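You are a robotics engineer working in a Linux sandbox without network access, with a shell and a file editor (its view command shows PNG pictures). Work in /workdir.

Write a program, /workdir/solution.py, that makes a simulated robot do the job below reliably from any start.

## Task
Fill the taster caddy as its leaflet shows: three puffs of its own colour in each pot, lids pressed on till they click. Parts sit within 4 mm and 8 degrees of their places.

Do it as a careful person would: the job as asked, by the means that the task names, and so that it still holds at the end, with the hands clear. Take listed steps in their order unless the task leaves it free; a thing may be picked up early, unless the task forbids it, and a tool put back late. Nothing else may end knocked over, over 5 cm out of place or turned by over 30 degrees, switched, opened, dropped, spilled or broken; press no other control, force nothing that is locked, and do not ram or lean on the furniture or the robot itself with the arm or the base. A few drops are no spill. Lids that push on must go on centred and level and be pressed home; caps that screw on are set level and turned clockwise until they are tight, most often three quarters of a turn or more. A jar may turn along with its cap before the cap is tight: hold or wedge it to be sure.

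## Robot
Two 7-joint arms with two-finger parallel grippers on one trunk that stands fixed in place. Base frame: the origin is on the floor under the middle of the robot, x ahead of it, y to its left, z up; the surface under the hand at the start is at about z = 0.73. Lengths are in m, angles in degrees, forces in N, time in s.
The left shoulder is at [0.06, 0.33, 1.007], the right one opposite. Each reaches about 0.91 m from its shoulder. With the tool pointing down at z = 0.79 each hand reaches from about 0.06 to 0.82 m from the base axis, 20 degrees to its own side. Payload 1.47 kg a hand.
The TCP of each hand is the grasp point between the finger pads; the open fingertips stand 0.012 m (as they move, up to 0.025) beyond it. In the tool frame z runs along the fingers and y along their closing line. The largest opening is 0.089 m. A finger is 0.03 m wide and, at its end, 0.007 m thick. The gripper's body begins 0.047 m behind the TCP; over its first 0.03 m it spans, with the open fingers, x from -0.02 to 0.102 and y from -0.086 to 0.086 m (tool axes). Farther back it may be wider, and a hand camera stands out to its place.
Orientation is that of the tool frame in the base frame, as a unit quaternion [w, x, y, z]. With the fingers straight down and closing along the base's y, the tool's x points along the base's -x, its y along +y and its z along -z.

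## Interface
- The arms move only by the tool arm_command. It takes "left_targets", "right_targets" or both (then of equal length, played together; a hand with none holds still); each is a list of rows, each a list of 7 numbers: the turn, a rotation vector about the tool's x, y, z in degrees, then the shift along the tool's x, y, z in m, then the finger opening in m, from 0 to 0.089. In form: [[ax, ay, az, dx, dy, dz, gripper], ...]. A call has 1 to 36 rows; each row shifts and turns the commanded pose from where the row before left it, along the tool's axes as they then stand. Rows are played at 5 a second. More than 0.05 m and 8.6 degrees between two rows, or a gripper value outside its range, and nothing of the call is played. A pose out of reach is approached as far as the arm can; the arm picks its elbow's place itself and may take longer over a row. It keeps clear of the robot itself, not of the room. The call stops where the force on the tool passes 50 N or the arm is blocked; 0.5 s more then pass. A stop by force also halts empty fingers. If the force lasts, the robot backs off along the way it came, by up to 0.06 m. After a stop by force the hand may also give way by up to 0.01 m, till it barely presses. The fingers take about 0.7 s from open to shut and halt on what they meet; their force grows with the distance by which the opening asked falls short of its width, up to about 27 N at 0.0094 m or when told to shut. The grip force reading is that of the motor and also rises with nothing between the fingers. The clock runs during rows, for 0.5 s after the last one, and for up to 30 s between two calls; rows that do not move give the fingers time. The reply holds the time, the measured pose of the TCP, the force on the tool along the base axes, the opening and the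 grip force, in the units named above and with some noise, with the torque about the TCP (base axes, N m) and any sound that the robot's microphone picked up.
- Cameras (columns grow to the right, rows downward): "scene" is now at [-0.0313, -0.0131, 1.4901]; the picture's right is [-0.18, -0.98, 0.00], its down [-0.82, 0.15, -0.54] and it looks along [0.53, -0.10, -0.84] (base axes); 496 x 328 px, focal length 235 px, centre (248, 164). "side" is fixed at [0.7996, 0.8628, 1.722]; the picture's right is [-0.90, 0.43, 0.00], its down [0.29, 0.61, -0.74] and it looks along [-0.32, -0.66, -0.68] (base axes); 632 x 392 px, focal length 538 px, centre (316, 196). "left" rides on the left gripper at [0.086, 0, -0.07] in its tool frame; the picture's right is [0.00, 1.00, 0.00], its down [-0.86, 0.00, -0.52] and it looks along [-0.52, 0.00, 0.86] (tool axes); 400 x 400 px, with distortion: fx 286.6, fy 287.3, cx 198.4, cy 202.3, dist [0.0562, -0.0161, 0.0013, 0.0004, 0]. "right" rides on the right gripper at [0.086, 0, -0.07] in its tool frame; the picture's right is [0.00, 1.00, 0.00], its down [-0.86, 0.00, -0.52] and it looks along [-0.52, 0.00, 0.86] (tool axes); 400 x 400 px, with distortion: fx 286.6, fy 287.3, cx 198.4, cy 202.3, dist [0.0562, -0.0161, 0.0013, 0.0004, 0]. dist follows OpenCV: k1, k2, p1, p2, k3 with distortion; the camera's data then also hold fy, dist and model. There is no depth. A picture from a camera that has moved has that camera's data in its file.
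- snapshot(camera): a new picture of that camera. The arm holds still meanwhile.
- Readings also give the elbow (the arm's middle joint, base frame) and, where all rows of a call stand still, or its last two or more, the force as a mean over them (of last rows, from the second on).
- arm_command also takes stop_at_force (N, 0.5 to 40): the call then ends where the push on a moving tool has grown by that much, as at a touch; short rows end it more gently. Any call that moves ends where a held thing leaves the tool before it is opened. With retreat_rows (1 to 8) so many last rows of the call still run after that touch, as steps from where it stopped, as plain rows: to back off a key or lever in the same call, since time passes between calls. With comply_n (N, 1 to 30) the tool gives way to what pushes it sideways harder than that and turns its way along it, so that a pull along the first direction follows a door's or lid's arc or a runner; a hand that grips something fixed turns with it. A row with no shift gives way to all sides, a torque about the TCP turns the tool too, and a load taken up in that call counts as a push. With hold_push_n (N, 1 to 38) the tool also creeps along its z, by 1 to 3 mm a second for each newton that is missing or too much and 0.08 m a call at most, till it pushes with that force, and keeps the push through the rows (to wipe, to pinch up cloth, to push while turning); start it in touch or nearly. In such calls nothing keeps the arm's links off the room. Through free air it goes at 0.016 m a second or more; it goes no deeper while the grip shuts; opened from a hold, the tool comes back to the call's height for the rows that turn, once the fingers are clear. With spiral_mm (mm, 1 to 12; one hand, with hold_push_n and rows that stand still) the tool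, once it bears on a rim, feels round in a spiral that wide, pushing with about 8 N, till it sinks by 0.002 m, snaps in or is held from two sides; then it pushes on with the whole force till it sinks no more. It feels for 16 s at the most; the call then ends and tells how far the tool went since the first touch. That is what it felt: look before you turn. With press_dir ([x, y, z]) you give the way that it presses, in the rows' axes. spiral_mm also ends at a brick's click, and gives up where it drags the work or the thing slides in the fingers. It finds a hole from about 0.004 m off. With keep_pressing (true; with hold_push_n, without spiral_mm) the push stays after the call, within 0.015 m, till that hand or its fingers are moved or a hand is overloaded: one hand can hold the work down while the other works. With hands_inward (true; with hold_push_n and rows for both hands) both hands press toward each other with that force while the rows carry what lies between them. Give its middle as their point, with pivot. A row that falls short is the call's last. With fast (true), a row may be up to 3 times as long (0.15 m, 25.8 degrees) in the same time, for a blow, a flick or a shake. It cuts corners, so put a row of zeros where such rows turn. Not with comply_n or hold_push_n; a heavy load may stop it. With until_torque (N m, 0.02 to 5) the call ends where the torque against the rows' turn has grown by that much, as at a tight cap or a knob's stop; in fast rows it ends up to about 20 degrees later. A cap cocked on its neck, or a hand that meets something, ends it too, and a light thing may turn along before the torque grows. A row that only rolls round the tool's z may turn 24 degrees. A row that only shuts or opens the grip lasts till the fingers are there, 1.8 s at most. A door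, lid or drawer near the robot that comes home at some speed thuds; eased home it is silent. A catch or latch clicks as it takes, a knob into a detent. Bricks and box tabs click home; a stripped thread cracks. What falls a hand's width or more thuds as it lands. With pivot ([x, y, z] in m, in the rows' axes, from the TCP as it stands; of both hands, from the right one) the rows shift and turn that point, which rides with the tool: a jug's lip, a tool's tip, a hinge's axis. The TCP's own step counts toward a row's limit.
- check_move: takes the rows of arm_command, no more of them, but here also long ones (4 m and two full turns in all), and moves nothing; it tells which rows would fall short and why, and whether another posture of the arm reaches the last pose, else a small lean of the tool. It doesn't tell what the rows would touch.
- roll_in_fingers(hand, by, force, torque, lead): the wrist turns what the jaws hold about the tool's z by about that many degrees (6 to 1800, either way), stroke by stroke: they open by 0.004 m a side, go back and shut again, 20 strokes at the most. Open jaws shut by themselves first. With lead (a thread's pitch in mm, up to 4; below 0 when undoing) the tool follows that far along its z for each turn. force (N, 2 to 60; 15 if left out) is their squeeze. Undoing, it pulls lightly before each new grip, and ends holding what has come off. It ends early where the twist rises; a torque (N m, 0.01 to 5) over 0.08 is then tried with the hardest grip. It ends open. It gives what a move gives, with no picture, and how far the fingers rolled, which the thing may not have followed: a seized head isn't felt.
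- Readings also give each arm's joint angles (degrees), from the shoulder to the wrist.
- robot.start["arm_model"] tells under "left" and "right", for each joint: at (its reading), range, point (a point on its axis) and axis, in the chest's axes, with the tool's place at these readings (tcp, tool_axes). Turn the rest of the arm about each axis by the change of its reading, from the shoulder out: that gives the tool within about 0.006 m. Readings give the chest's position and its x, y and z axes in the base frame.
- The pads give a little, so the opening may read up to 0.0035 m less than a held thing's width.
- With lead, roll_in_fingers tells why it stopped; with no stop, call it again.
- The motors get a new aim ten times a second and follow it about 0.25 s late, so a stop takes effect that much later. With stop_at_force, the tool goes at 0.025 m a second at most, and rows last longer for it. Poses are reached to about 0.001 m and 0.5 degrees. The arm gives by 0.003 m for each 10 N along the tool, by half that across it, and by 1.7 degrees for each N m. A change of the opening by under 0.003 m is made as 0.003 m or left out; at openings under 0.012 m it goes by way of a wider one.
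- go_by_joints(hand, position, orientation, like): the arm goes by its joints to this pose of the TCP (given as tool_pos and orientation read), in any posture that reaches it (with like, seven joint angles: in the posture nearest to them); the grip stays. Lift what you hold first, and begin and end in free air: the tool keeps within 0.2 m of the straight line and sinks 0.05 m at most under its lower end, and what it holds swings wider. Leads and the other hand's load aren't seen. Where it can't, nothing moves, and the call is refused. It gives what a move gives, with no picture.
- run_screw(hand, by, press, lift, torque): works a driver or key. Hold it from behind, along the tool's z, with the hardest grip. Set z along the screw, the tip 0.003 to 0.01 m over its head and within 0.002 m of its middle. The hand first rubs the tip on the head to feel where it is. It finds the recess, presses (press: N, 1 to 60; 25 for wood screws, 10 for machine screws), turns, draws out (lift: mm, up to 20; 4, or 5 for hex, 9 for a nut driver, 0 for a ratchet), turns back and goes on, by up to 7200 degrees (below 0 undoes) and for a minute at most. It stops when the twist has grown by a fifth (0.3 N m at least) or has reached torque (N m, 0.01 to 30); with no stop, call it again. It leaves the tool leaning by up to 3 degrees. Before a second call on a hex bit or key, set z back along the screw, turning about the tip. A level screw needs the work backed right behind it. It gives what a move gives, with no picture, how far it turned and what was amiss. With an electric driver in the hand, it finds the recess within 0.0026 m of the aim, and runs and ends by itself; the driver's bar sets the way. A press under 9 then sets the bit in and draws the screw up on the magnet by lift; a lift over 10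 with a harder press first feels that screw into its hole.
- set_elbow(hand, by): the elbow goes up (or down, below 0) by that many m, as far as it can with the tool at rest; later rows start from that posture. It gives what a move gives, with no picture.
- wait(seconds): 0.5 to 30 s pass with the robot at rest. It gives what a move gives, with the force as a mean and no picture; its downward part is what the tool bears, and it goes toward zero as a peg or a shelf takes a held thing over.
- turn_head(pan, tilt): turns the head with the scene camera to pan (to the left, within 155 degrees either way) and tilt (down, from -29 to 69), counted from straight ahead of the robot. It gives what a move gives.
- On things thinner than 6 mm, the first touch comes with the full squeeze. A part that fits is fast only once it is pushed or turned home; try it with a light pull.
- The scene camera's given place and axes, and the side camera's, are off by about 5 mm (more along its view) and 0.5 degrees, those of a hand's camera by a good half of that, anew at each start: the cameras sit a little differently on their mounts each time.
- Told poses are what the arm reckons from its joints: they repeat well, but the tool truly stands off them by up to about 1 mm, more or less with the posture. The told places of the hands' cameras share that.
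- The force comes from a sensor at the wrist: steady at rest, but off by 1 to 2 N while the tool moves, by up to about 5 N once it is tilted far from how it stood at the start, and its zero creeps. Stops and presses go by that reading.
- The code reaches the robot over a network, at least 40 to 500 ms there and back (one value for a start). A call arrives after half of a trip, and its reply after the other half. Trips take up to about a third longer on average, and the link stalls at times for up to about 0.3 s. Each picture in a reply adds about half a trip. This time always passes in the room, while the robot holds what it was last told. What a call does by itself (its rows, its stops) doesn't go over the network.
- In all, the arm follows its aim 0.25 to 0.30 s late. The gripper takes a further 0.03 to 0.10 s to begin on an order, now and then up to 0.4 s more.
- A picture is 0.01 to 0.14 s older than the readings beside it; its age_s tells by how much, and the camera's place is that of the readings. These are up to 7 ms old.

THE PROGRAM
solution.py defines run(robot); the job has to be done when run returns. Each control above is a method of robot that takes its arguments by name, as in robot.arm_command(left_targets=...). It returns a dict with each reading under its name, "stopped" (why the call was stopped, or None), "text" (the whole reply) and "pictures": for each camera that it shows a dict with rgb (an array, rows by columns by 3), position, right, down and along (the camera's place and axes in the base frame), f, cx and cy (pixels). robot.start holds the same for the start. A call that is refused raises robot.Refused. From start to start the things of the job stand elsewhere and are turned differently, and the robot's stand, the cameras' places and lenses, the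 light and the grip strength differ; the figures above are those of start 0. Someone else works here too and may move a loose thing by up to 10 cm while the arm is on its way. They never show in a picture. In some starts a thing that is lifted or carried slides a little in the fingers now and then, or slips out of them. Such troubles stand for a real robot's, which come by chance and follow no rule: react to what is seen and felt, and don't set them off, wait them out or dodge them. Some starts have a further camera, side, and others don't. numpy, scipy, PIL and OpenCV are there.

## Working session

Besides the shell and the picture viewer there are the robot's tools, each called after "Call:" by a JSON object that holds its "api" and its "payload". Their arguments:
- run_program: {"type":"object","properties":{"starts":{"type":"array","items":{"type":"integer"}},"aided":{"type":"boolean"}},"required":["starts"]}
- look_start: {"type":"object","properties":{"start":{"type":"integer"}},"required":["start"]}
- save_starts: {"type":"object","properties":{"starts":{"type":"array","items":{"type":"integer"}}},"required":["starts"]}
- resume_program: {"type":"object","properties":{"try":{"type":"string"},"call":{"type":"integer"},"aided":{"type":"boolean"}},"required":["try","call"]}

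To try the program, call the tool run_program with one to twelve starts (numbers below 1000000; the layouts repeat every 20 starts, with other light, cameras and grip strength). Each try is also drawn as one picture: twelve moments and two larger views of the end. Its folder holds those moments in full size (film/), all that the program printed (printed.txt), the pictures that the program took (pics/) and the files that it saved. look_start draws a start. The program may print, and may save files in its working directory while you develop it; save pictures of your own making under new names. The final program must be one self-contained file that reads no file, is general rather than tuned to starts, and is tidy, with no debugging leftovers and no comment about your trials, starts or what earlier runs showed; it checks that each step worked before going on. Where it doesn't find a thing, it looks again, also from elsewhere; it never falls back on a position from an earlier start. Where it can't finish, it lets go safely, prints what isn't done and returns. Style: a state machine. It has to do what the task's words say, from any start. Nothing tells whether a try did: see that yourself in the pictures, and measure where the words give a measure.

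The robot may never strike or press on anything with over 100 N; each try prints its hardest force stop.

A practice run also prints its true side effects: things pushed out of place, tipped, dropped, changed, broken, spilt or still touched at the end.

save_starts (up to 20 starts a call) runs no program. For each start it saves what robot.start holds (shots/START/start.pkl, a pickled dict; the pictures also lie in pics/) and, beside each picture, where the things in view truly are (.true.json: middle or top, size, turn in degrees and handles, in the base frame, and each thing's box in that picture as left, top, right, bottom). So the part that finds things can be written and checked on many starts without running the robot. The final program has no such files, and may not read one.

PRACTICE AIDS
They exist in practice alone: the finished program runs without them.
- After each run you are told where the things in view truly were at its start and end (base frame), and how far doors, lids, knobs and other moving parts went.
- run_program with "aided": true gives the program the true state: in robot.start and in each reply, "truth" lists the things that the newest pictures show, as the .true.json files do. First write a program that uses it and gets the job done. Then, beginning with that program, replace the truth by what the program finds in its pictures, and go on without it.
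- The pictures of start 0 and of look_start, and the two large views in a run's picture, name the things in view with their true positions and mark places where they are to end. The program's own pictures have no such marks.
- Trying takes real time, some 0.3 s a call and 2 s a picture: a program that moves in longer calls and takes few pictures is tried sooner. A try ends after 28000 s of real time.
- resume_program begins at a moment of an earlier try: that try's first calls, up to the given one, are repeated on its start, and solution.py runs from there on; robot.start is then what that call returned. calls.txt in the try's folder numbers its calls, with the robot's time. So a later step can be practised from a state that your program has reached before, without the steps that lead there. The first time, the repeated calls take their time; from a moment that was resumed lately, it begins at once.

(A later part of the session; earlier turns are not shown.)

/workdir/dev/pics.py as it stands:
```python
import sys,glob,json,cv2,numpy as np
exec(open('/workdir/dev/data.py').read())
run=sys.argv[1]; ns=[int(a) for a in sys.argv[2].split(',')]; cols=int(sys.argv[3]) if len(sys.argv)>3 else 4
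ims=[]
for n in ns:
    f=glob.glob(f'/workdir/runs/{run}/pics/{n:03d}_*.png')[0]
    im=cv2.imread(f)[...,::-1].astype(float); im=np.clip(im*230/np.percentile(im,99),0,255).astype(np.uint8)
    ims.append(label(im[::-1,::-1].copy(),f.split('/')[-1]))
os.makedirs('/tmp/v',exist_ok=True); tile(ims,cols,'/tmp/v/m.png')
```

View /tmp/v/m.png

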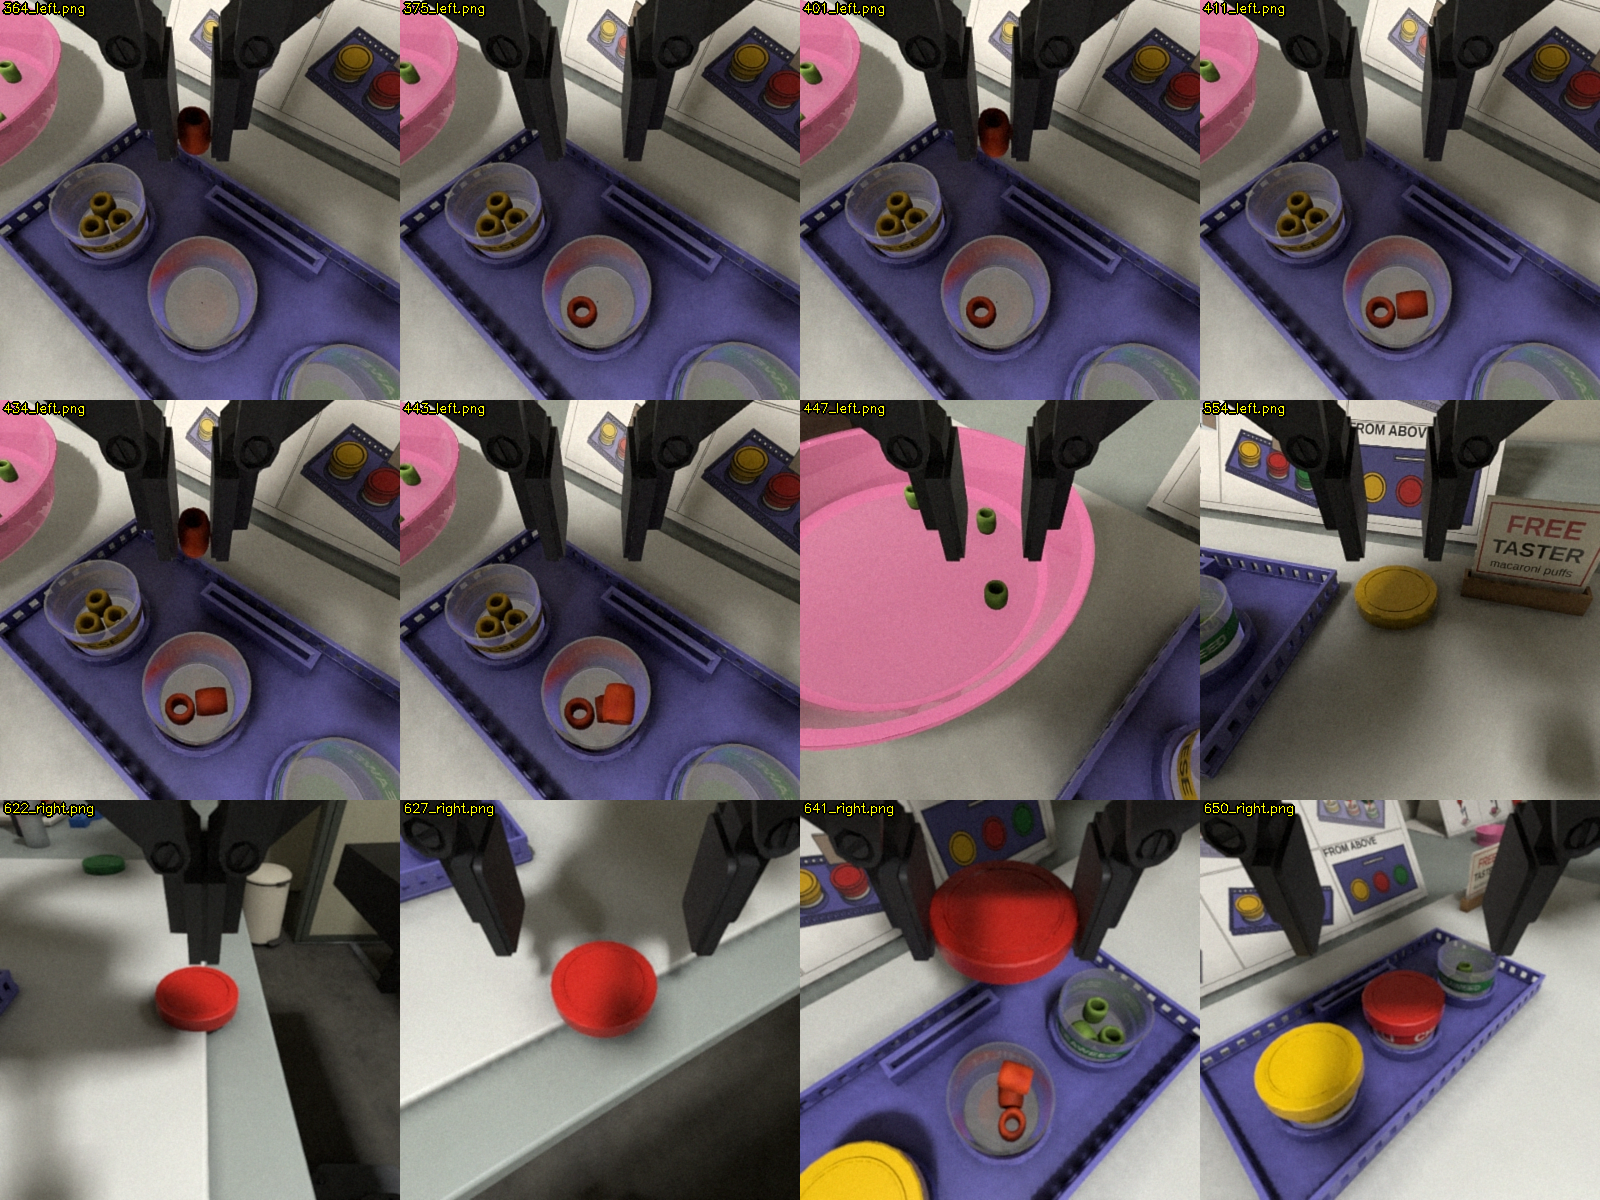

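```bash
cd /workdir && sed -n 1111,1722p solution.py
```

```text
class State(Enum):
    FIND_CADDY = auto()
    CALIBRATE = auto()
    SURVEY = auto()
    CHOOSE = auto()
    LOCATE = auto()
    SEARCH = auto()
    GRASP = auto()
    SET_RIGHT = auto()
    HAND_OVER = auto()
    CARRY = auto()
    INSERT = auto()
    CHECK = auto()
    TRACK_CADDY = auto()
    PRESS = auto()
    RECOVER = auto()
    PUT_BACK = auto()
    DONE = auto()
    GIVEN_UP = auto()


class Setback(Exception):
    """A step that didn't go as planned."""


class CaddyLost(Setback):
    """The caddy, which is loose, was not seen where it stood."""


class Job:
    """The state machine: each state is the method of the same name, and returns the next state."""

    TRIES = 10

    def __init__(self, robot):
        self.robot, self.bench = robot, Bench()
        self.hands = [Hand(robot, 'right'), Hand(robot, 'left')]
        self.hand = self.hands[0]
        self.part = self.hold = self.taken_at = self.stance = None
        self.views, self.refuted, self.setbacks = [], [], 0

    def run(self):
        state = State.FIND_CADDY
        while state not in (State.DONE, State.GIVEN_UP):
            try:
                state = getattr(self, state.name.lower())()
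            except (Setback, self.robot.Refused) as setback:
                self.setbacks += 1
                print(f'{state.name}, {self.part or "the caddy"}: {setback}')
                if isinstance(setback, CaddyLost) and self.setbacks < self.TRIES:
                    state = State.TRACK_CADDY
                else:
                    state = State.RECOVER if self.setbacks < 2 * self.TRIES else State.GIVEN_UP
        self.finish()

    # ---- moving

    def follow(self, path, step=0.045):
        """Moves along a path, and minds the held part on the way."""
        for _ in range(3):
            stopped = self.hand.move(*path, step=step, rest=2)
            self.mind_hold()
            if not stopped:
                return
            if 'left the tool' not in stopped:
                raise Setback('the hand met something')

    def mind_hold(self):
        """Keeps track of the held part, and of where it will have landed if it is gone."""
        part = self.part
        if self.hold is not None:
            part.pose = compose(self.hand.pose, self.hold)
            if not self.hand.holds():
                floor = self.bench.floor(part.pose[None, :3])[0]
                part.pose = make_pose([*part.pose[:2], floor + part.kind.half], part.pose[5])
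                self.hold, part.fallen = None, True
                raise Setback('it slipped out of the fingers')

    def route(self, goal):
        goal = self.hand.wound(goal)
        if self.bench.caddy is None:
            return [at_height(pose, max(pose[2], 1.0)) for pose in (self.hand.pose, goal)] + [goal]
        return self.bench.route(self.hand, goal, None if self.hold is None else self.part)

    def go(self, goal):
        """Takes the working hand to a pose over the things on the way; tells whether the arm can do that."""
        self.hand.lift_elbow()
        path = self.route(goal)
        if not self.hand.can_follow(path):
            self.hand.refused.append(path[-1])
            return False
        self.follow(path, 0.045 if self.hold is None else 0.03)
        return True

    def park(self):
        self.follow(self.route(make_pose([0.34, 0.47 * self.hand.outward, 1.0], 50 * self.hand.outward)))

    def use(self, hand):
        """Makes an empty hand the working one, and frees its shoulder if that has wound up."""
        if hand is not self.hand:
            self.park()
            self.hand = hand
        if abs(hand.joints[0]) > 100:
            self.park()
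            hand.unwind()

    def nearest(self, *places):
        """The hands, the better one for these places first."""
        far = {hand: max(gap(hand.shoulder, at) for at in places) - 0.15 * (hand is self.hand) for hand in self.hands}
        return sorted(far, key=far.get)

    def rise(self, by):
        self.follow([self.hand.drawn_in(shifted(self.hand.pose, by * UP))], step=0.02)

    def plan_stance(self):
        """The hand's pose for letting the held part go in its place."""
        _, stance = self.bench.stance_to_place(self.hand, self.part, self.hold)
        if stance is None:
            raise Setback('its place is out of reach')
        return stance

    def hover(self, stance):
        if stance is None:
            raise Setback('no way to set it down')
        above = self.hand.drawn_in(shifted(stance, (self.part.kind.entry + 0.014) * UP))
        if np.abs((above - self.hand.pose) / [0.005, 0.005, 0.005, 3, 3, 3]).max() > 1 and not self.go(above):
            raise Setback('the arm does not get to its place')

    def lower(self, stance):
        """Lowers the held part gently into a seat, feeling round if it catches on the rim. Tells whether it is down."""
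        hand, kind = self.hand, self.part.kind
        step = 0.002 if kind is SIGNS else 0.001
        for ahead, aside in ((0, 0), (1, 0), (-1, 0), (0, 1), (0, -1), (2, 0), (-2, 0), (3, 0), (-3, 0)):
            goal = shifted(stance, step * ahead * toward(stance[5]) + 0.001 * aside * toward(stance[5] + 90))
            hand.settle(at_height(goal, hand.pose[2]))
            hand.feel(goal if kind is PUFFS else shifted(goal, -0.002 * UP))
            self.mind_hold()
            if hand.pose[2] < goal[2] + max(0.003, kind.entry - 0.004):
                return True
            self.rise(0.005)
        return False

    def let_go(self):
        self.hold = None
        self.hand.set_grip(max(self.hand.grip, self.part.kind.clear))
        self.rise(self.part.kind.depth + 0.024)

    # ---- looking

    def unhidden(self, view, subject=None):
        """The view without what other parts hide of the subject."""
        limit = np.inf if subject is None else np.linalg.norm(subject.pose[:3] - view.at)
        return view.without([part.points() for part in self.bench.known(subject)
                             if np.linalg.norm(part.pose[:3] - view.at) < limit], margin=2)

    def fit_caddy(self, view, guess):
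        fits = [Fit(CADDY, [self.unhidden(view)], guess, TURNED, reach) for reach in (0.008, 0.018)]
        fit = max(fits, key=lambda fit: fit.support[0])
        return fit.pose if fit.support[0] > 0.55 and fit.count[0] >= 20 else None

    def spot_caddy(self, view, features, near_yaw=0.0):
        """The best fit of the caddy to a purple patch of its size, or None."""
        rough = [make_pose([*middle[:2], CADDY_FLOOR], near_yaw + wrap(2 * (yaw - near_yaw)) / 2)
                 for area, middle, yaw, length in patches(view, 'purple', CADDY_FLOOR + 0.01)
                 if 0.018 < area < 0.042 and 0.2 < length < 0.29]
        fits = [Fit(features, [view], shifted(pose, -0.012 * toward(pose[5])), TURNED, 0.016) for pose in rough]
        return max(fits, key=lambda fit: fit.count[0], default=None)

    def notice(self, view):
        """Takes from a view the places of things that are not known yet."""
        bench = self.bench
        for area, middle, _, _ in patches(view, 'pink', BOARD + 0.03)[:1]:
            if area > 0.025 and (bench.bowl is None or gap(middle, view.at) < 0.25):
                fit = Fit(RIM, [view], make_pose([*middle[:2], BOARD]), FLAT, 0.03)
                if fit.support[0] > 0.5 and fit.count[0] > 30 and bench.within(fit.pose[None, :3])[0]:
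                    bench.bowl = fit.pose
        for part in bench.parts:
            if part.pose is None:
                part.pose = part.spot(view, lambda centres: self.may_lie(part, view, centres), part is self.part)
                if part.kind is SIGNS and part.pose is not None:
                    bench.holder = part.pose

    def may_lie(self, part, view, centres):
        """At which of these places it is worth looking for the part in this view."""
        bench = self.bench
        taken = [(other.pose, 0.8 * (other.kind.radius + part.kind.radius)) for other in bench.known()
                 if other.colour == part.colour and other.is_round() and part.is_round()
                 and not (other.placed and part.kind is LIDS)]
        taken += [(pose, 0.012) for pose in self.refuted
                  if part is self.part and sum(gap(pose, other) < 0.012 for other in self.refuted) > 2]
        allowed = bench.within(centres)
        for pose, radius in taken:
            allowed &= tube(pose, -1, radius, np.inf)(centres) > 0
        if part.kind is SIGNS:
            allowed &= bench.floor(centres) >= BOARD
        if part.kind is PUFFS:
            allowed &= np.linalg.norm(centres - view.at, axis=1) < 0.32
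            if part is not self.part:
                allowed &= bench.bowl is not None and tube(bench.bowl, -1, 0.085, np.inf)(centres) < 0
            elif bench.holder is not None:
                allowed &= block(bench.holder, (-0.02, 0.02), (-0.05, 0.05), np.inf)(centres) > 0
        return allowed

    def scan(self, missing, near, distance, most):
        """Looks from one place after another, the likeliest first, while something is missing."""
        board, spans = self.bench.board, self.bench.workspace
        cells = to_world(board, grid(*(np.arange(*span, 0.03) for span in spans), [0.0]))
        cells = cells[self.bench.within(cells)]
        chance = np.ones(len(cells)) if near is None else np.exp(-np.hypot(*(cells - near[:3])[:, :2].T) / 0.1)
        options, sights = [], []
        marks = (np.linspace(low + 0.09, high - 0.09, int((high - low) / 0.11)) for low, high in spans)
        for target in to_world(board, grid(*marks, [0.0])):
            hand = min(self.hands, key=lambda hand: gap(hand.shoulder, target))
            for turn in (20, 80, 140, 260):
                pose = viewpoint(target, bearing(target - hand.shoulder) + hand.outward * turn, 40, distance, 25)
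                ahead, aside, up = (to_local(pose, cells) - CAMERA).T
                if hand.reaches(pose) and clearance(to_world(pose, hand_points(OPEN)), self.bench.solids()) > 0.02:
                    options.append((hand, pose))
                    sights.append((0.15 * -up < ahead) & (ahead < -0.85 * up) & (np.abs(aside) < -0.48 * up))
        sights = np.array(sights)
        for _ in range(most):
            if not missing():
                return
            effort = [(1 if hand is self.hand else 3) + abs(hand.wound(pose)[5] - hand.pose[5]) / 400
                      for hand, pose in options]
            best = np.argmax(sights @ chance / effort)
            self.use(options[best][0])
            if self.go(options[best][1]):
                self.notice(self.hand.look())
                chance[sights[best]] *= 0.1
            sights[best] = False

    def measure(self, part):
        """Fits the part's pose to close views from two sides; tells whether it is still where it was thought to be."""
        self.use(self.nearest(part.pose)[0])
        self.views, yaws, pose = [], [], part.pose
        for outlook in self.bench.outlooks(self.hand, part):
            if all(abs(wrap(outlook[5] - yaw)) > 55 for yaw in yaws) and self.go(outlook):
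                yaws.append(outlook[5])
                view = self.unhidden(self.hand.look(), part)
                fitted = part.fit(self.views + [view], pose)
                if fitted is None and part.fallen and part.kind is not SIGNS:
                    fitted = part.spot(view, lambda centres: self.may_lie(part, view, centres), True)
                    self.views = self.views if fitted is None else []
                if fitted is not None:
                    self.views, pose = self.views + [view], fitted
                if len(self.views) == 2 or len(yaws) - len(self.views) == 2:
                    break
        if self.views:
            part.pose = pose
        return len(self.views) >= (1 if part.kind is FLATS or len(yaws) < 2 else 2)

    def look_over(self, missing, place):
        """Looks at a place from above, and from other sides while something is missing."""
        if place is None:
            return
        self.use(self.nearest(place)[0])
        for turn in (40, 100, 160, 220):
            pose = viewpoint(place, bearing(place[:3] - self.hand.shoulder) + self.hand.outward * turn, 10, 0.26, 20)
            if self.hand.reaches(pose) and self.go(pose):
                self.notice(self.hand.look())
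                if not missing():
                    return

    def look_in_bowl(self):
        self.look_over(lambda: any(puff.pose is None for puff in self.bench.puffs), self.bench.bowl)

    def look_in_pot(self, colour, yaw):
        """Sees from above how a pot stands and where the puffs in it lie. Gives the view and the spots they cover."""
        pot = self.bench.pots[colour]
        poses = (viewpoint(pot.pose, yaw + turn, slant, 0.16, off_axis)
                 for turn in (0, -45, 45, -90, 90, -135, 135, 180) for slant, off_axis in ((14, 12), (2, 16)))
        for _ in itertools.islice((pose for pose in poses if self.hand.reaches(pose) and self.go(pose)), 3):
            view = self.hand.look()
            fit = Fit(MOUTH, [view], pot.pose, FLAT, 0.005)
            if fit.support[0] > 0.44:
                pot.pose, spots = fit.pose, coloured_floor(view, fit.pose, colour)
                for puff, place in zip(self.bench.filling(colour), puffs_on(spots)):
                    puff.pose = place
                return view, spots
        raise CaddyLost('its pot is not seen in the well')

    def mind_slide(self, view):
        """Sees how the held part sits in the fingers."""
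        hold = self.part.fit([view.seen_from(self.hand.pose)], self.hold, (0.004, 0.0003, 0.004, 1, 4, 0.05))
        if hold is None:
            raise Setback('it is not seen in the fingers')
        if np.linalg.norm(hold[:3] - self.hold[:3]) > 0.004 or slope(hold - self.hold) > 3:
            self.hold = hold
        self.mind_hold()

    def clicks(self):
        return sum(hand.heard.count('snap') for hand in self.hands)

    def touch(self, pose):
        """Brings the fingertips down on what lies at about this pose, and gives the hand's height at the touch."""
        self.hand.settle(shifted(pose, 0.005 * UP))
        self.hand.feel(shifted(pose, -0.006 * UP), step=0.001)
        return self.hand.pose[2]

    # ---- states

    def find_caddy(self):
        """Clears the view and looks round for the caddy with the head camera."""
        for self.hand in self.hands:
            self.park()
        for pan, tilt in ((0, 57), (-25, 55), (25, 55), (0, 40), (0, 68)):
            self.robot.turn_head(pan=pan, tilt=tilt)
            view = View(self.robot.snapshot(camera='scene')['pictures']['scene'])
            view.balance(white_point(view))
            fit = self.spot_caddy(view, CADDY)
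            if fit is not None:
                self.bench.board = self.bench.caddy = fit.pose
                self.bench.leaflet = spot_leaflet(view, fit.pose)
                return State.CALIBRATE
        raise Setback('it is not in sight')

    def calibrate(self):
        """Learns each hand camera's colour cast and its place on the hand from the dots in the wells."""
        outlooks = ((5, 22, 0.27, 22), (5, 38, 0.2, 20), (90, 12, 0.19, 22), (180, 22, 0.2, 22), (120, 38, 0.21, 22))
        for hand in self.hands[::-1]:
            self.use(hand)
            views, pose = [], self.bench.caddy
            for yaw, *where in outlooks:
                if self.go(viewpoint(pose, hand.outward * yaw, *where)):
                    views.append(hand.look())
                    if len(views) == 1:
                        hand.white = white_point(views[0])
                        views[0].balance(hand.white)
                        pose = getattr(self.spot_caddy(views[0], DOTS), 'pose', pose)
            if len(views) < 3:
                raise Setback('the arm does not get round it')
            fit = Fit(DOTS, views, pose, [0.02, 0.02, 0.0007, 0.1, 0.1, 5], 0.01, remount=True)
            if (fit.support > 0.6).sum() < 3:
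                raise Setback('the dots in the wells were not seen clearly')
            hand.mount = fit.mount
            self.bench.board = self.bench.caddy = make_pose([*fit.pose[:2], CADDY_FLOOR], fit.pose[5])
        return State.SURVEY

    def survey(self):
        """Finds the bowl and all parts, and makes sure of the sign, which stands in the way of the others."""
        bench = self.bench
        for _ in range(3):
            bench.sign.pose = None
            self.scan(lambda: not bench.all_known(), None, 0.33, 24)
            if bench.sign.pose is not None and self.measure(bench.sign):
                bench.holder = bench.sign.pose
                break
        self.look_in_bowl()
        return State.CHOOSE

    def choose(self):
        """Takes up the next part in the leaflet's order."""
        self.part = next((part for part in self.bench.parts if not part.placed), None)
        self.refuted, self.setbacks, self.bench.strays = [], 0, []
        for hand in self.hands:
            hand.heard, hand.refused = '', []
        return State.DONE if self.part is None else State.LOCATE

    def locate(self):
        """Measures where the part is now."""
        part = self.part
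        if part.pose is None:
            return State.SEARCH
        if not self.measure(part):
            self.setbacks += 1
            return State.SEARCH
        if part.kind is FLATS and slope(compose(part.pose, STANDING)) < 28:
            part.kind, part.pose = SIGNS, compose(part.pose, STANDING)
            part.pose[5] = wrap(2 * part.pose[5]) / 2
        elif part.kind is FLATS and slope(part.pose) < 4 and part.pose[2] < BOARD + 0.005:
            part.pose[3:5] = 0.0
        if not self.bench.is_seated(part):
            dropped = part.fallen and self.bench.floor(part.pose[None, :3])[0] <= BOARD
            if part.kind is POTS and (part.toppled() or dropped):
                part.pose = right_way_round(self.views, part.pose)
            return State.GRASP
        if part.kind is LIDS:
            return State.PRESS
        part.placed = True
        return State.CHOOSE

    def search(self):
        """Looks for a part that is not where it was; for a puff in the bowl, at the bowl and all that is in it."""
        bench, part, near = self.bench, self.part, self.part.pose
        if self.setbacks >= self.TRIES:
            return State.GIVEN_UP
        part.kind, part.pose = part.kind if part.is_round() else FLATS, None
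        self.hand.set_grip(OPEN)
        if near is not None:
            self.refuted.append(near)
            bench.widen(self.refuted[0])
        if part.kind is PUFFS and bench.bowl is not None and (near is None or gap(near, bench.bowl) < 0.1):
            near, bench.bowl = bench.bowl, None
            for puff in bench.puffs:
                puff.pose = puff.pose if puff.placed else None
            self.scan(lambda: bench.bowl is None, near, 0.33, 12)
            self.look_in_bowl()
        self.scan(lambda: part.pose is None, near, 0.23 if part.kind is PUFFS else 0.3, 30)
        if part.pose is None:
            self.look_over(lambda: part.pose is None, bench.caddy)
        return State.GIVEN_UP if part.pose is None else State.LOCATE

    def grasp(self):
        """Looks once more from just above, then goes down and grips."""
        part, kind = self.part, self.part.kind
        beside = tube(part.pose, kind.radius + 0.005, kind.radius + 0.04, np.inf)
        self.bench.strays = [pose for view in self.views if kind is PUFFS
                             for pose in guesses(view, PUFFS, None, lambda centres: beside(centres) < 0, 6)]
        hand, grasp = self.bench.plan_grasp(self.nearest(part.pose, self.bench.caddy), part)
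        if hand is None:
            raise Setback('no way to grip it')
        self.use(hand)
        hand.set_grip(kind.clear)
        across = frame(grasp)[:, 1]
        upward = UP - across[2] * across
        if not self.go(hand.drawn_in(shifted(grasp, (kind.depth + 0.035) * upward))):
            raise Setback('the arm does not get there')
        if part.is_round() and slope(part.pose) < 15:
            fitted = part.fit(self.views + [self.unhidden(hand.look(), part)], part.pose)
            if fitted is None:
                raise Setback('it is not seen where it was measured')
            grasp, part.pose = shifted(grasp, fitted[:3] - part.pose[:3]), fitted
        hand.settle(shifted(grasp, (kind.depth + 0.006) * upward))
        if hand.feel(grasp, step=0.002, force=4) > 0.002:
            raise Setback('the fingers met something')
        if kind is FLATS and to_local(part.pose, fingertips(grasp, kind.width))[:, 2].min() > 0:
            hand.feel(shifted(grasp, -0.009 * upward), step=0.001)
            hand.nudge(-0.0007 * upward)
        else:
            hand.settle(grasp)
        hand.set_grip(kind.ask)
        if not hand.holds() or hand.width > kind.width + 0.007:
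            hand.refused += [grasp] * (self.setbacks % 2)
            raise Setback('it is not between the fingers')
        self.taken_at, self.hold = part.pose, relative(hand.pose, part.pose)
        self.hold[1] = 0.0
        self.hold[5] *= not part.is_round()
        self.rise(0.025)
        if kind is FLATS:
            return State.HAND_OVER if np.abs(wrap(self.hold[3:])).max() < 10 else State.SET_RIGHT
        return State.SET_RIGHT if part.toppled() else State.CARRY

    def set_right(self):
        """Turns a fallen part with the wrist and sets it down on the bare board: a pot upright, the sign flat."""
        part = self.part
        self.setbacks += 1
        _, stance = self.bench.stance_to_right(self.hand, part, self.hold)
        self.hover(stance)
        self.hand.feel(shifted(stance, -0.002 * UP))
        self.mind_hold()
        self.let_go()
        if not part.toppled():
            part.pose = make_pose([*to_world(part.pose, -part.kind.half * UP)[:2], BOARD + part.kind.half], part.pose[5])
        return State.LOCATE if self.setbacks < self.TRIES else State.GIVEN_UP

    def hand_over(self):
        """Passes the sign, held by its edges, to the other hand, which takes it from its top by its faces."""
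        giver, part = self.hand, self.part
        taker = next(hand for hand in self.hands if hand is not giver)
        seat, yaw = self.bench.seat(part), 90 * taker.outward
        if not self.go(leaning([0.45, 0.0, 0.92], -125 * giver.outward, 45)):
            raise Setback('the arm does not get to the other hand')
        self.mind_slide(giver.look())
        pitches = (pitch for pitch in (0, -12, -24) if taker.stretch(compose(seat, grip_at(SIGNS, yaw, pitch))) < 0.97)
        pitch = next(pitches, -36)
        grasp = taker.wound(compose(compose(part.pose, STANDING), grip_at(SIGNS, -yaw, pitch)))
        home, far, near = taker.pose, *(shifted(grasp, back * frame(grasp)[:, 2]) for back in (0.09, 0.025))
        taker.set_grip(SIGNS.clear)
        if not taker.move(far, near, step=0.03) and taker.feel(grasp, step=0.003) < 0.002:
            taker.settle(grasp)
            taker.set_grip(SIGNS.ask)
        if not taker.holds():
            taker.set_grip(SIGNS.clear)
            taker.move(far, home)
            raise Setback('the other hand did not get hold of it')
        self.hold = None
        giver.set_grip(OPEN)
        giver.nudge(0.08 * frame(giver.pose)[:, 2])
        self.park()
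        self.hand, part.kind, self.hold = taker, SIGNS, relative(grip_at(SIGNS, yaw, pitch), np.zeros(6))
        self.taken_at = seat if self.bench.holder is None else self.bench.holder
        self.mind_hold()
        return State.CARRY

    def carry(self):
        """Brings the part over its place and sees how both truly stand."""
        bench, hand, part = self.bench, self.hand, self.part
        for _ in range(3):
            stance = self.plan_stance()
            if part.kind in (POTS, SIGNS):
                self.hover(stance)
                view = hand.look()
                caddy = self.fit_caddy(view, bench.caddy)
                if caddy is None:
                    raise CaddyLost('the caddy is not where it was')
                bench.move_caddy(caddy)
            else:
                view, _ = self.look_in_pot(part.colour, stance[5])
            if part.kind in (POTS, LIDS):
                self.mind_slide(view)
            self.stance = self.plan_stance()
            if gap(self.stance, stance) < 0.004 or part.kind is PUFFS:
                self.hover(self.stance)
                return State.INSERT
        raise Setback('its place does not keep still')

    def insert(self):
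        """Lets the part go in its place."""
        if not self.lower(self.stance):
            raise CaddyLost('it does not go in')
        self.let_go()
        return State.CHECK

    def check(self):
        """Sees whether the part has arrived. A puff that lies on another shows only by the colour that it adds."""
        bench, part = self.bench, self.part
        if part.kind is not PUFFS:
            part.pose = bench.seat(part)
            return State.LOCATE
        part.pose = None
        for turn in (0, 90):
            _, spots = self.look_in_pot(part.colour, self.hand.pose[5] + turn * self.hand.outward)
            found, inside = puffs_on(spots), bench.filling(part.colour)
            if len(found) > len(inside) or (found and len(spots) > bench.covered[part.colour] + 300):
                for puff, place in zip(inside + [part], itertools.cycle(found)):
                    puff.pose, puff.placed = place, True
                bench.covered[part.colour] = len(spots)
                return State.CHOOSE
        part.pose = bench.seat(part)
        return State.SEARCH

    def track_caddy(self):
        """Looks from high up where the caddy has gone."""
        bench, hand = self.bench, self.hand
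        for turn in np.roll((15, 60, 110, 170), self.setbacks):
            pose = viewpoint(bench.caddy, hand.outward * turn, 14, 0.34, 15)
            if hand.reaches(pose) and self.go(pose):
                fit = self.spot_caddy(hand.look(), CADDY, bench.caddy[5])
                if fit is not None and fit.support[0] > 0.55:
                    bench.move_caddy(fit.pose)
                    return State.CHECK if self.hold is None else State.RECOVER
        raise Setback('the caddy is not in sight')

    def press(self):
        """Presses the lid in its middle with shut fingers, harder step by step till it clicks, and feels that it sank."""
        lid = self.part
        pose = make_pose(self.bench.seat(lid)[:3] + (LIDS.half + finger_reach(0.0)) * UP)
        self.use(next((hand for hand in self.nearest(pose) if hand.stretch(pose) < 0.97), self.nearest(pose)[0]))
        hand = self.hand
        hand.set_grip(0.0)
        poses = [with_yaw(pose, yaw) for yaw in range(0, 360, 10)]
        _, pose = self.bench.best_stance(hand, poses, 0.0, self.bench.solids(lid))
        if pose is None or not self.go(shifted(pose, 0.012 * UP)):
            raise Setback('the arm does not get there')
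        idle, clicks = hand.force, self.clicks()
        top, pushed = self.touch(pose), np.zeros(3)
        while self.clicks() == clicks and hand.force[2] - idle[2] < 40 and pushed[2] > -0.045:
            by = np.r_[0.0004 * (hand.force - idle)[:2], -0.0025]
            hand.nudge(by)
            pushed += by
        hand.nudge(0.006 * UP - pushed)
        sunk = top - self.touch(pose)
        self.rise(0.012)
        if not self.clicks():
            raise Setback('no click')
        if self.clicks() > clicks and sunk < 0.0006:
            raise Setback('it has not stayed down')
        lid.pose, lid.placed = shifted(self.bench.seat(lid), -0.002 * UP), True
        return State.CHOOSE

    def recover(self):
        """Gets the hand free after a setback and starts the step anew."""
        part = self.part
        if part is None:
            return State.FIND_CADDY if self.setbacks < 3 else State.GIVEN_UP
        if self.hold is not None and (part.kind is FLATS or slope(self.hold) > 40):
            return State.SET_RIGHT if self.setbacks < self.TRIES else State.GIVEN_UP
        if self.hold is not None:
            return State.CARRY if self.setbacks % 2 and self.setbacks < self.TRIES else State.PUT_BACK
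        self.let_go()
        if self.setbacks >= self.TRIES:
            return State.GIVEN_UP
        return State.CHECK if part.pose is not None and gap(part.pose, self.bench.seat(part)) < 0.02 else State.LOCATE

    def put_back(self):
        """Sets the held part down where it was taken."""
        hand, part = self.hand, self.part
        poses = hands_for(part, self.taken_at, self.hold)
        _, stance = self.bench.best_stance(hand, poses, part.kind.clear, self.bench.solids(part))
        self.hover(stance)
        if not self.lower(stance):
            raise Setback('something is in the way')
        self.let_go()
        part.pose = self.taken_at
        return State.LOCATE if self.setbacks < self.TRIES else State.GIVEN_UP

    def finish(self):
        """Sets down what is still held, clears the hands and tells what is left to do."""
        try:
            if self.hold is not None:
                self.hand.feel(shifted(self.hand.pose, (TABLE - self.part.points()[:, 2].min()) * UP), step=0.004)
                self.let_go()
            self.park()
        except (Setback, self.robot.Refused) as setback:
            print(f'The hand is not parked: {setback}')
        left = [str(part) for part in self.bench.parts if not part.placed]
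        print('Not in place: ' + ', '.join(left) if left else 'The caddy is filled.')


def run(robot):
    Job(robot).run()
```

```bash
cd /workdir && for s in 138 140 141; do echo $s; ls runs/043_start$s/pics | grep png | tr '\n' ' '; echo; done; head -5 runs/043_start141/calls.txt | cut -c1-200
```

```text
138
000_left.png 000_right.png 000_scene.png 000_side.png 005_scene.png 010_left.png 013_left.png 017_left.png 020_left.png 024_left.png 029_right.png 033_right.png 037_right.png 040_right.png 044_right.png 048_right.png 052_right.png 055_right.png 059_right.png 066_right.png 070_right.png 075_left.png 080_right.png 084_right.png 089_right.png 106_right.png 116_left.png 119_left.png 123_left.png 126_left.png 131_left.png 142_left.png 154_left.png 157_left.png 162_right.png 165_right.png 169_right.png 173_right.png 176_right.png 180_right.png 195_right.png 206_right.png 209_right.png 213_left.png 217_left.png 221_left.png 237_left.png 250_left.png 253_left.png 257_left.png 261_left.png 274_left.png 286_left.png 290_left.png 293_left.png 297_left.png 313_left.png 326_left.png 329_left.png 332_left.png 336_left.png 350_left.png 363_left.png 366_left.png 369_left.png 373_left.png 389_left.png 401_left.png 405_left.png 408_left.png 412_left.png 427_left.png 439_left.png 442_left.png 445_left.png 449_left.png 459_left.png 470_left.png 474_left.png 477_left.png 481_left.png 493_left.png 503_left.png 506_left.png 509_left.png 513_left.png 528_left.png 540_left.png 543_left.png 546_left.png 550_left.png 566_left.png 578_left.png 582_left.png 606_right.png 609_right.png 614_right.png 625_right.png 637_right.png 640_right.png 660_right.png 663_right.png 667_right.png 681_right.png 693_right.png 696_right.png 720_right.png 723_right.png 744_right.png 747_right.png 762_right.png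 772_right.png 776_right.png 
140
000_left.png 000_right.png 000_scene.png 000_side.png 005_scene.png 009_left.png 012_left.png 016_left.png 019_left.png 023_left.png 030_right.png 033_right.png 037_right.png 040_right.png 044_right.png 048_right.png 051_right.png 055_right.png 058_right.png 062_right.png 065_right.png 069_right.png 074_left.png 079_right.png 083_right.png 087_right.png 102_right.png 113_right.png 117_right.png 120_right.png 124_right.png 128_right.png 139_right.png 150_right.png 153_right.png 157_right.png 160_right.png 164_right.png 178_right.png 189_right.png 192_right.png 197_left.png 200_left.png 204_left.png 220_left.png 233_left.png 236_left.png 239_left.png 243_left.png 257_left.png 270_left.png 273_left.png 277_left.png 281_left.png 297_left.png 310_left.png 313_left.png 316_left.png 320_left.png 333_left.png 346_left.png 349_left.png 352_left.png 356_left.png 369_left.png 378_left.png 382_left.png 385_left.png 389_left.png 401_left.png 414_left.png 417_left.png 420_left.png 425_left.png 440_left.png 450_left.png 453_left.png 456_left.png 460_left.png 473_left.png 485_left.png 488_left.png 491_left.png 496_left.png 509_left.png 518_left.png 522_left.png 525_left.png 529_left.png 542_left.png 552_left.png 555_left.png 578_right.png 581_right.png 585_right.png 596_right.png 599_right.png 603_right.png 607_right.png 610_right.png 614_right.png 623_right.png 635_right.png 639_right.png 657_right.png 660_right.png 664_right.png 680_right.png 692_right.png 695_right.png 716_right.png 719_right.png 738_right.png 745_right.png 748_right.png 
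141
000_left.png 000_right.png 000_scene.png 000_side.png 005_scene.png 009_left.png 012_left.png 016_left.png 019_left.png 027_right.png 030_right.png 034_right.png 037_right.png 041_right.png 044_right.png 048_right.png 051_right.png 055_right.png 058_right.png 062_right.png 068_left.png 073_right.png 078_left.png 083_right.png 086_right.png 091_right.png 108_right.png 117_right.png 121_right.png 124_right.png 128_right.png 132_right.png 147_right.png 202_right.png 205_right.png 219_right.png 222_right.png 225_right.png 228_right.png 233_right.png 245_right.png 249_right.png 253_right.png 256_right.png 259_right.png 263_right.png 273_right.png 281_right.png 284_right.png 288_left.png 292_left.png 296_left.png 312_left.png 324_left.png 327_left.png 330_left.png 334_left.png 347_left.png 358_left.png 362_left.png 365_left.png 369_left.png 383_left.png 392_left.png 395_left.png 398_left.png 403_left.png 418_left.png 428_left.png 431_left.png 434_left.png 439_right.png 455_right.png 467_right.png 472_left.png 475_left.png 479_left.png 495_left.png 507_left.png 510_left.png 513_left.png 519_right.png 531_right.png 540_right.png 545_left.png 548_left.png 552_left.png 565_left.png 578_left.png 581_left.png 584_left.png 588_left.png 604_left.png 613_left.png 618_right.png 621_right.png 625_right.png 640_right.png 656_right.png 659_right.png 682_right.png 687_right.png 691_right.png 705_right.png 718_right.png 721_right.png 744_right.png 748_right.png 752_right.png 762_right.png 776_right.png 779_right.png 803_right.png 821_right.png 830_right.png 
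1 2.8 s arm_command
2 5.8 s arm_command
3 7.1 s turn_head
4 7.3 s snapshot
5 9.3 s check_move
```

```bash
cd /workdir && python3 dev/pics.py 043_start141 132,147,202,205,219,233,245,249 4 && cp /tmp/v/m.png /tmp/v/a.png && python3 dev/pics.py 043_start138 720,723,744,747 4 && cp /tmp/v/m.png /tmp/v/b.png && python3 dev/pics.py 043_start140 585,596,603,607 4 && python3 - <<'E'
import cv2,numpy as np
ims=[cv2.imread(f'/tmp/v/{n}.png') for n in 'abm']
im=np.vstack(ims); cv2.imwrite('/tmp/v/m.png',cv2.resize(im,None,fx=0.8,fy=0.8,interpolation=cv2.INTER_AREA))
E
```

```text
(no output)
```

View /tmp/v/m.png

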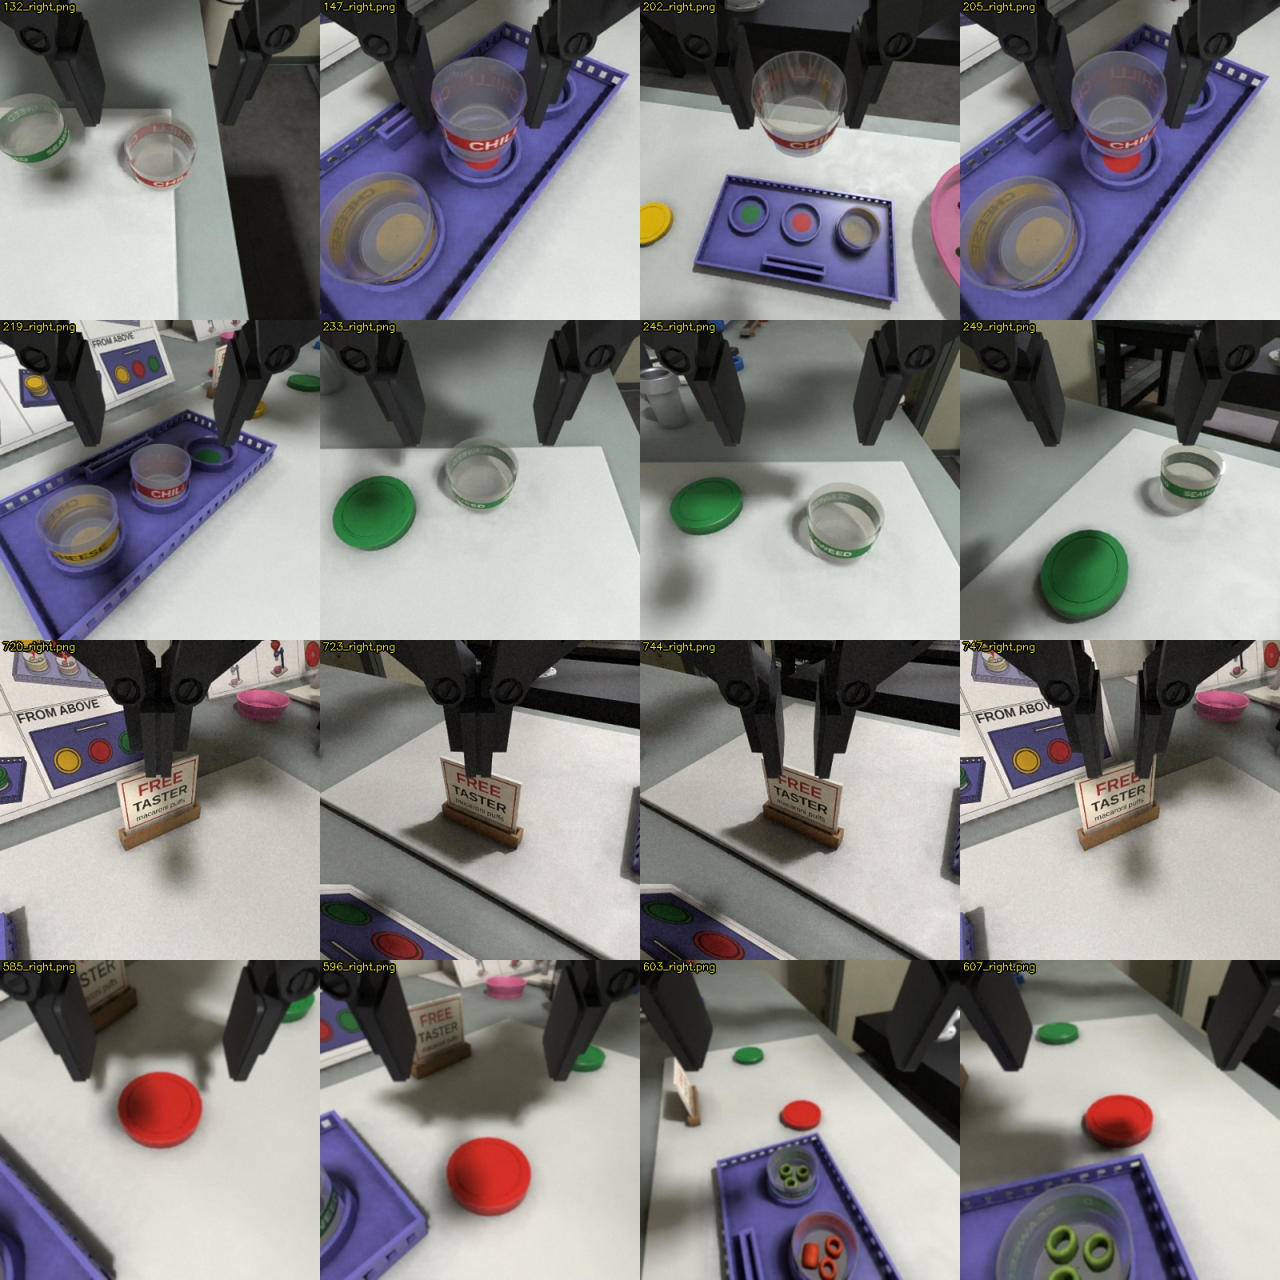

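```bash
cd /workdir && cmp solution.py dev/final_v3.py && cmp solution.py runs/043_start143/solution.py && echo unchanged && python3 -m py_compile solution.py && sed -n 1,25p solution.py && grep -nE "open\(|pickle|truth|np\.load|imread|imwrite|start [0-9]|trial" solution.py; ls runs | tail -3
```

```text
unchanged
"""Fills the taster caddy: pots into the wells, three puffs into each pot, lids on, sign into the slot.

A pose is [x, y, z, tilt about x, tilt about y, yaw] in metres and degrees. It describes an
upright frame, for the hands too: z points up along the fingers, x away from the hand's camera.
"""
import copy
import itertools
from dataclasses import dataclass
from enum import Enum, auto

import cv2
import numpy as np
from scipy.spatial.transform import Rotation

TABLE, BOARD = 0.730, 0.738
TRAVEL = 0.865
OPEN = 0.089
UPPER_ARM, FOREARM = 0.298, 0.351
CAMERA = np.array([-0.086, 0.0, 0.070])
TOOL_AXES = np.diag([-1.0, 1.0, -1.0])
UP = np.array([0.0, 0.0, 1.0])
COLOURS = ('yellow', 'red', 'green')


# ---------------------------------------------------------------- geometry
043_start141
043_start142
043_start143
```

View /workdir/start0/pics/000_scene.png

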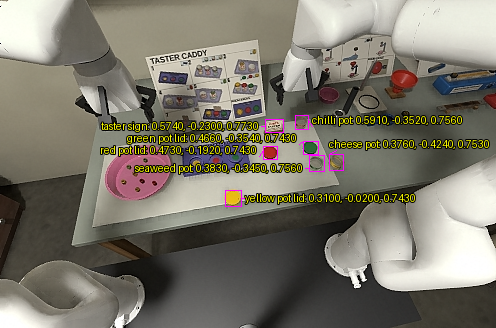

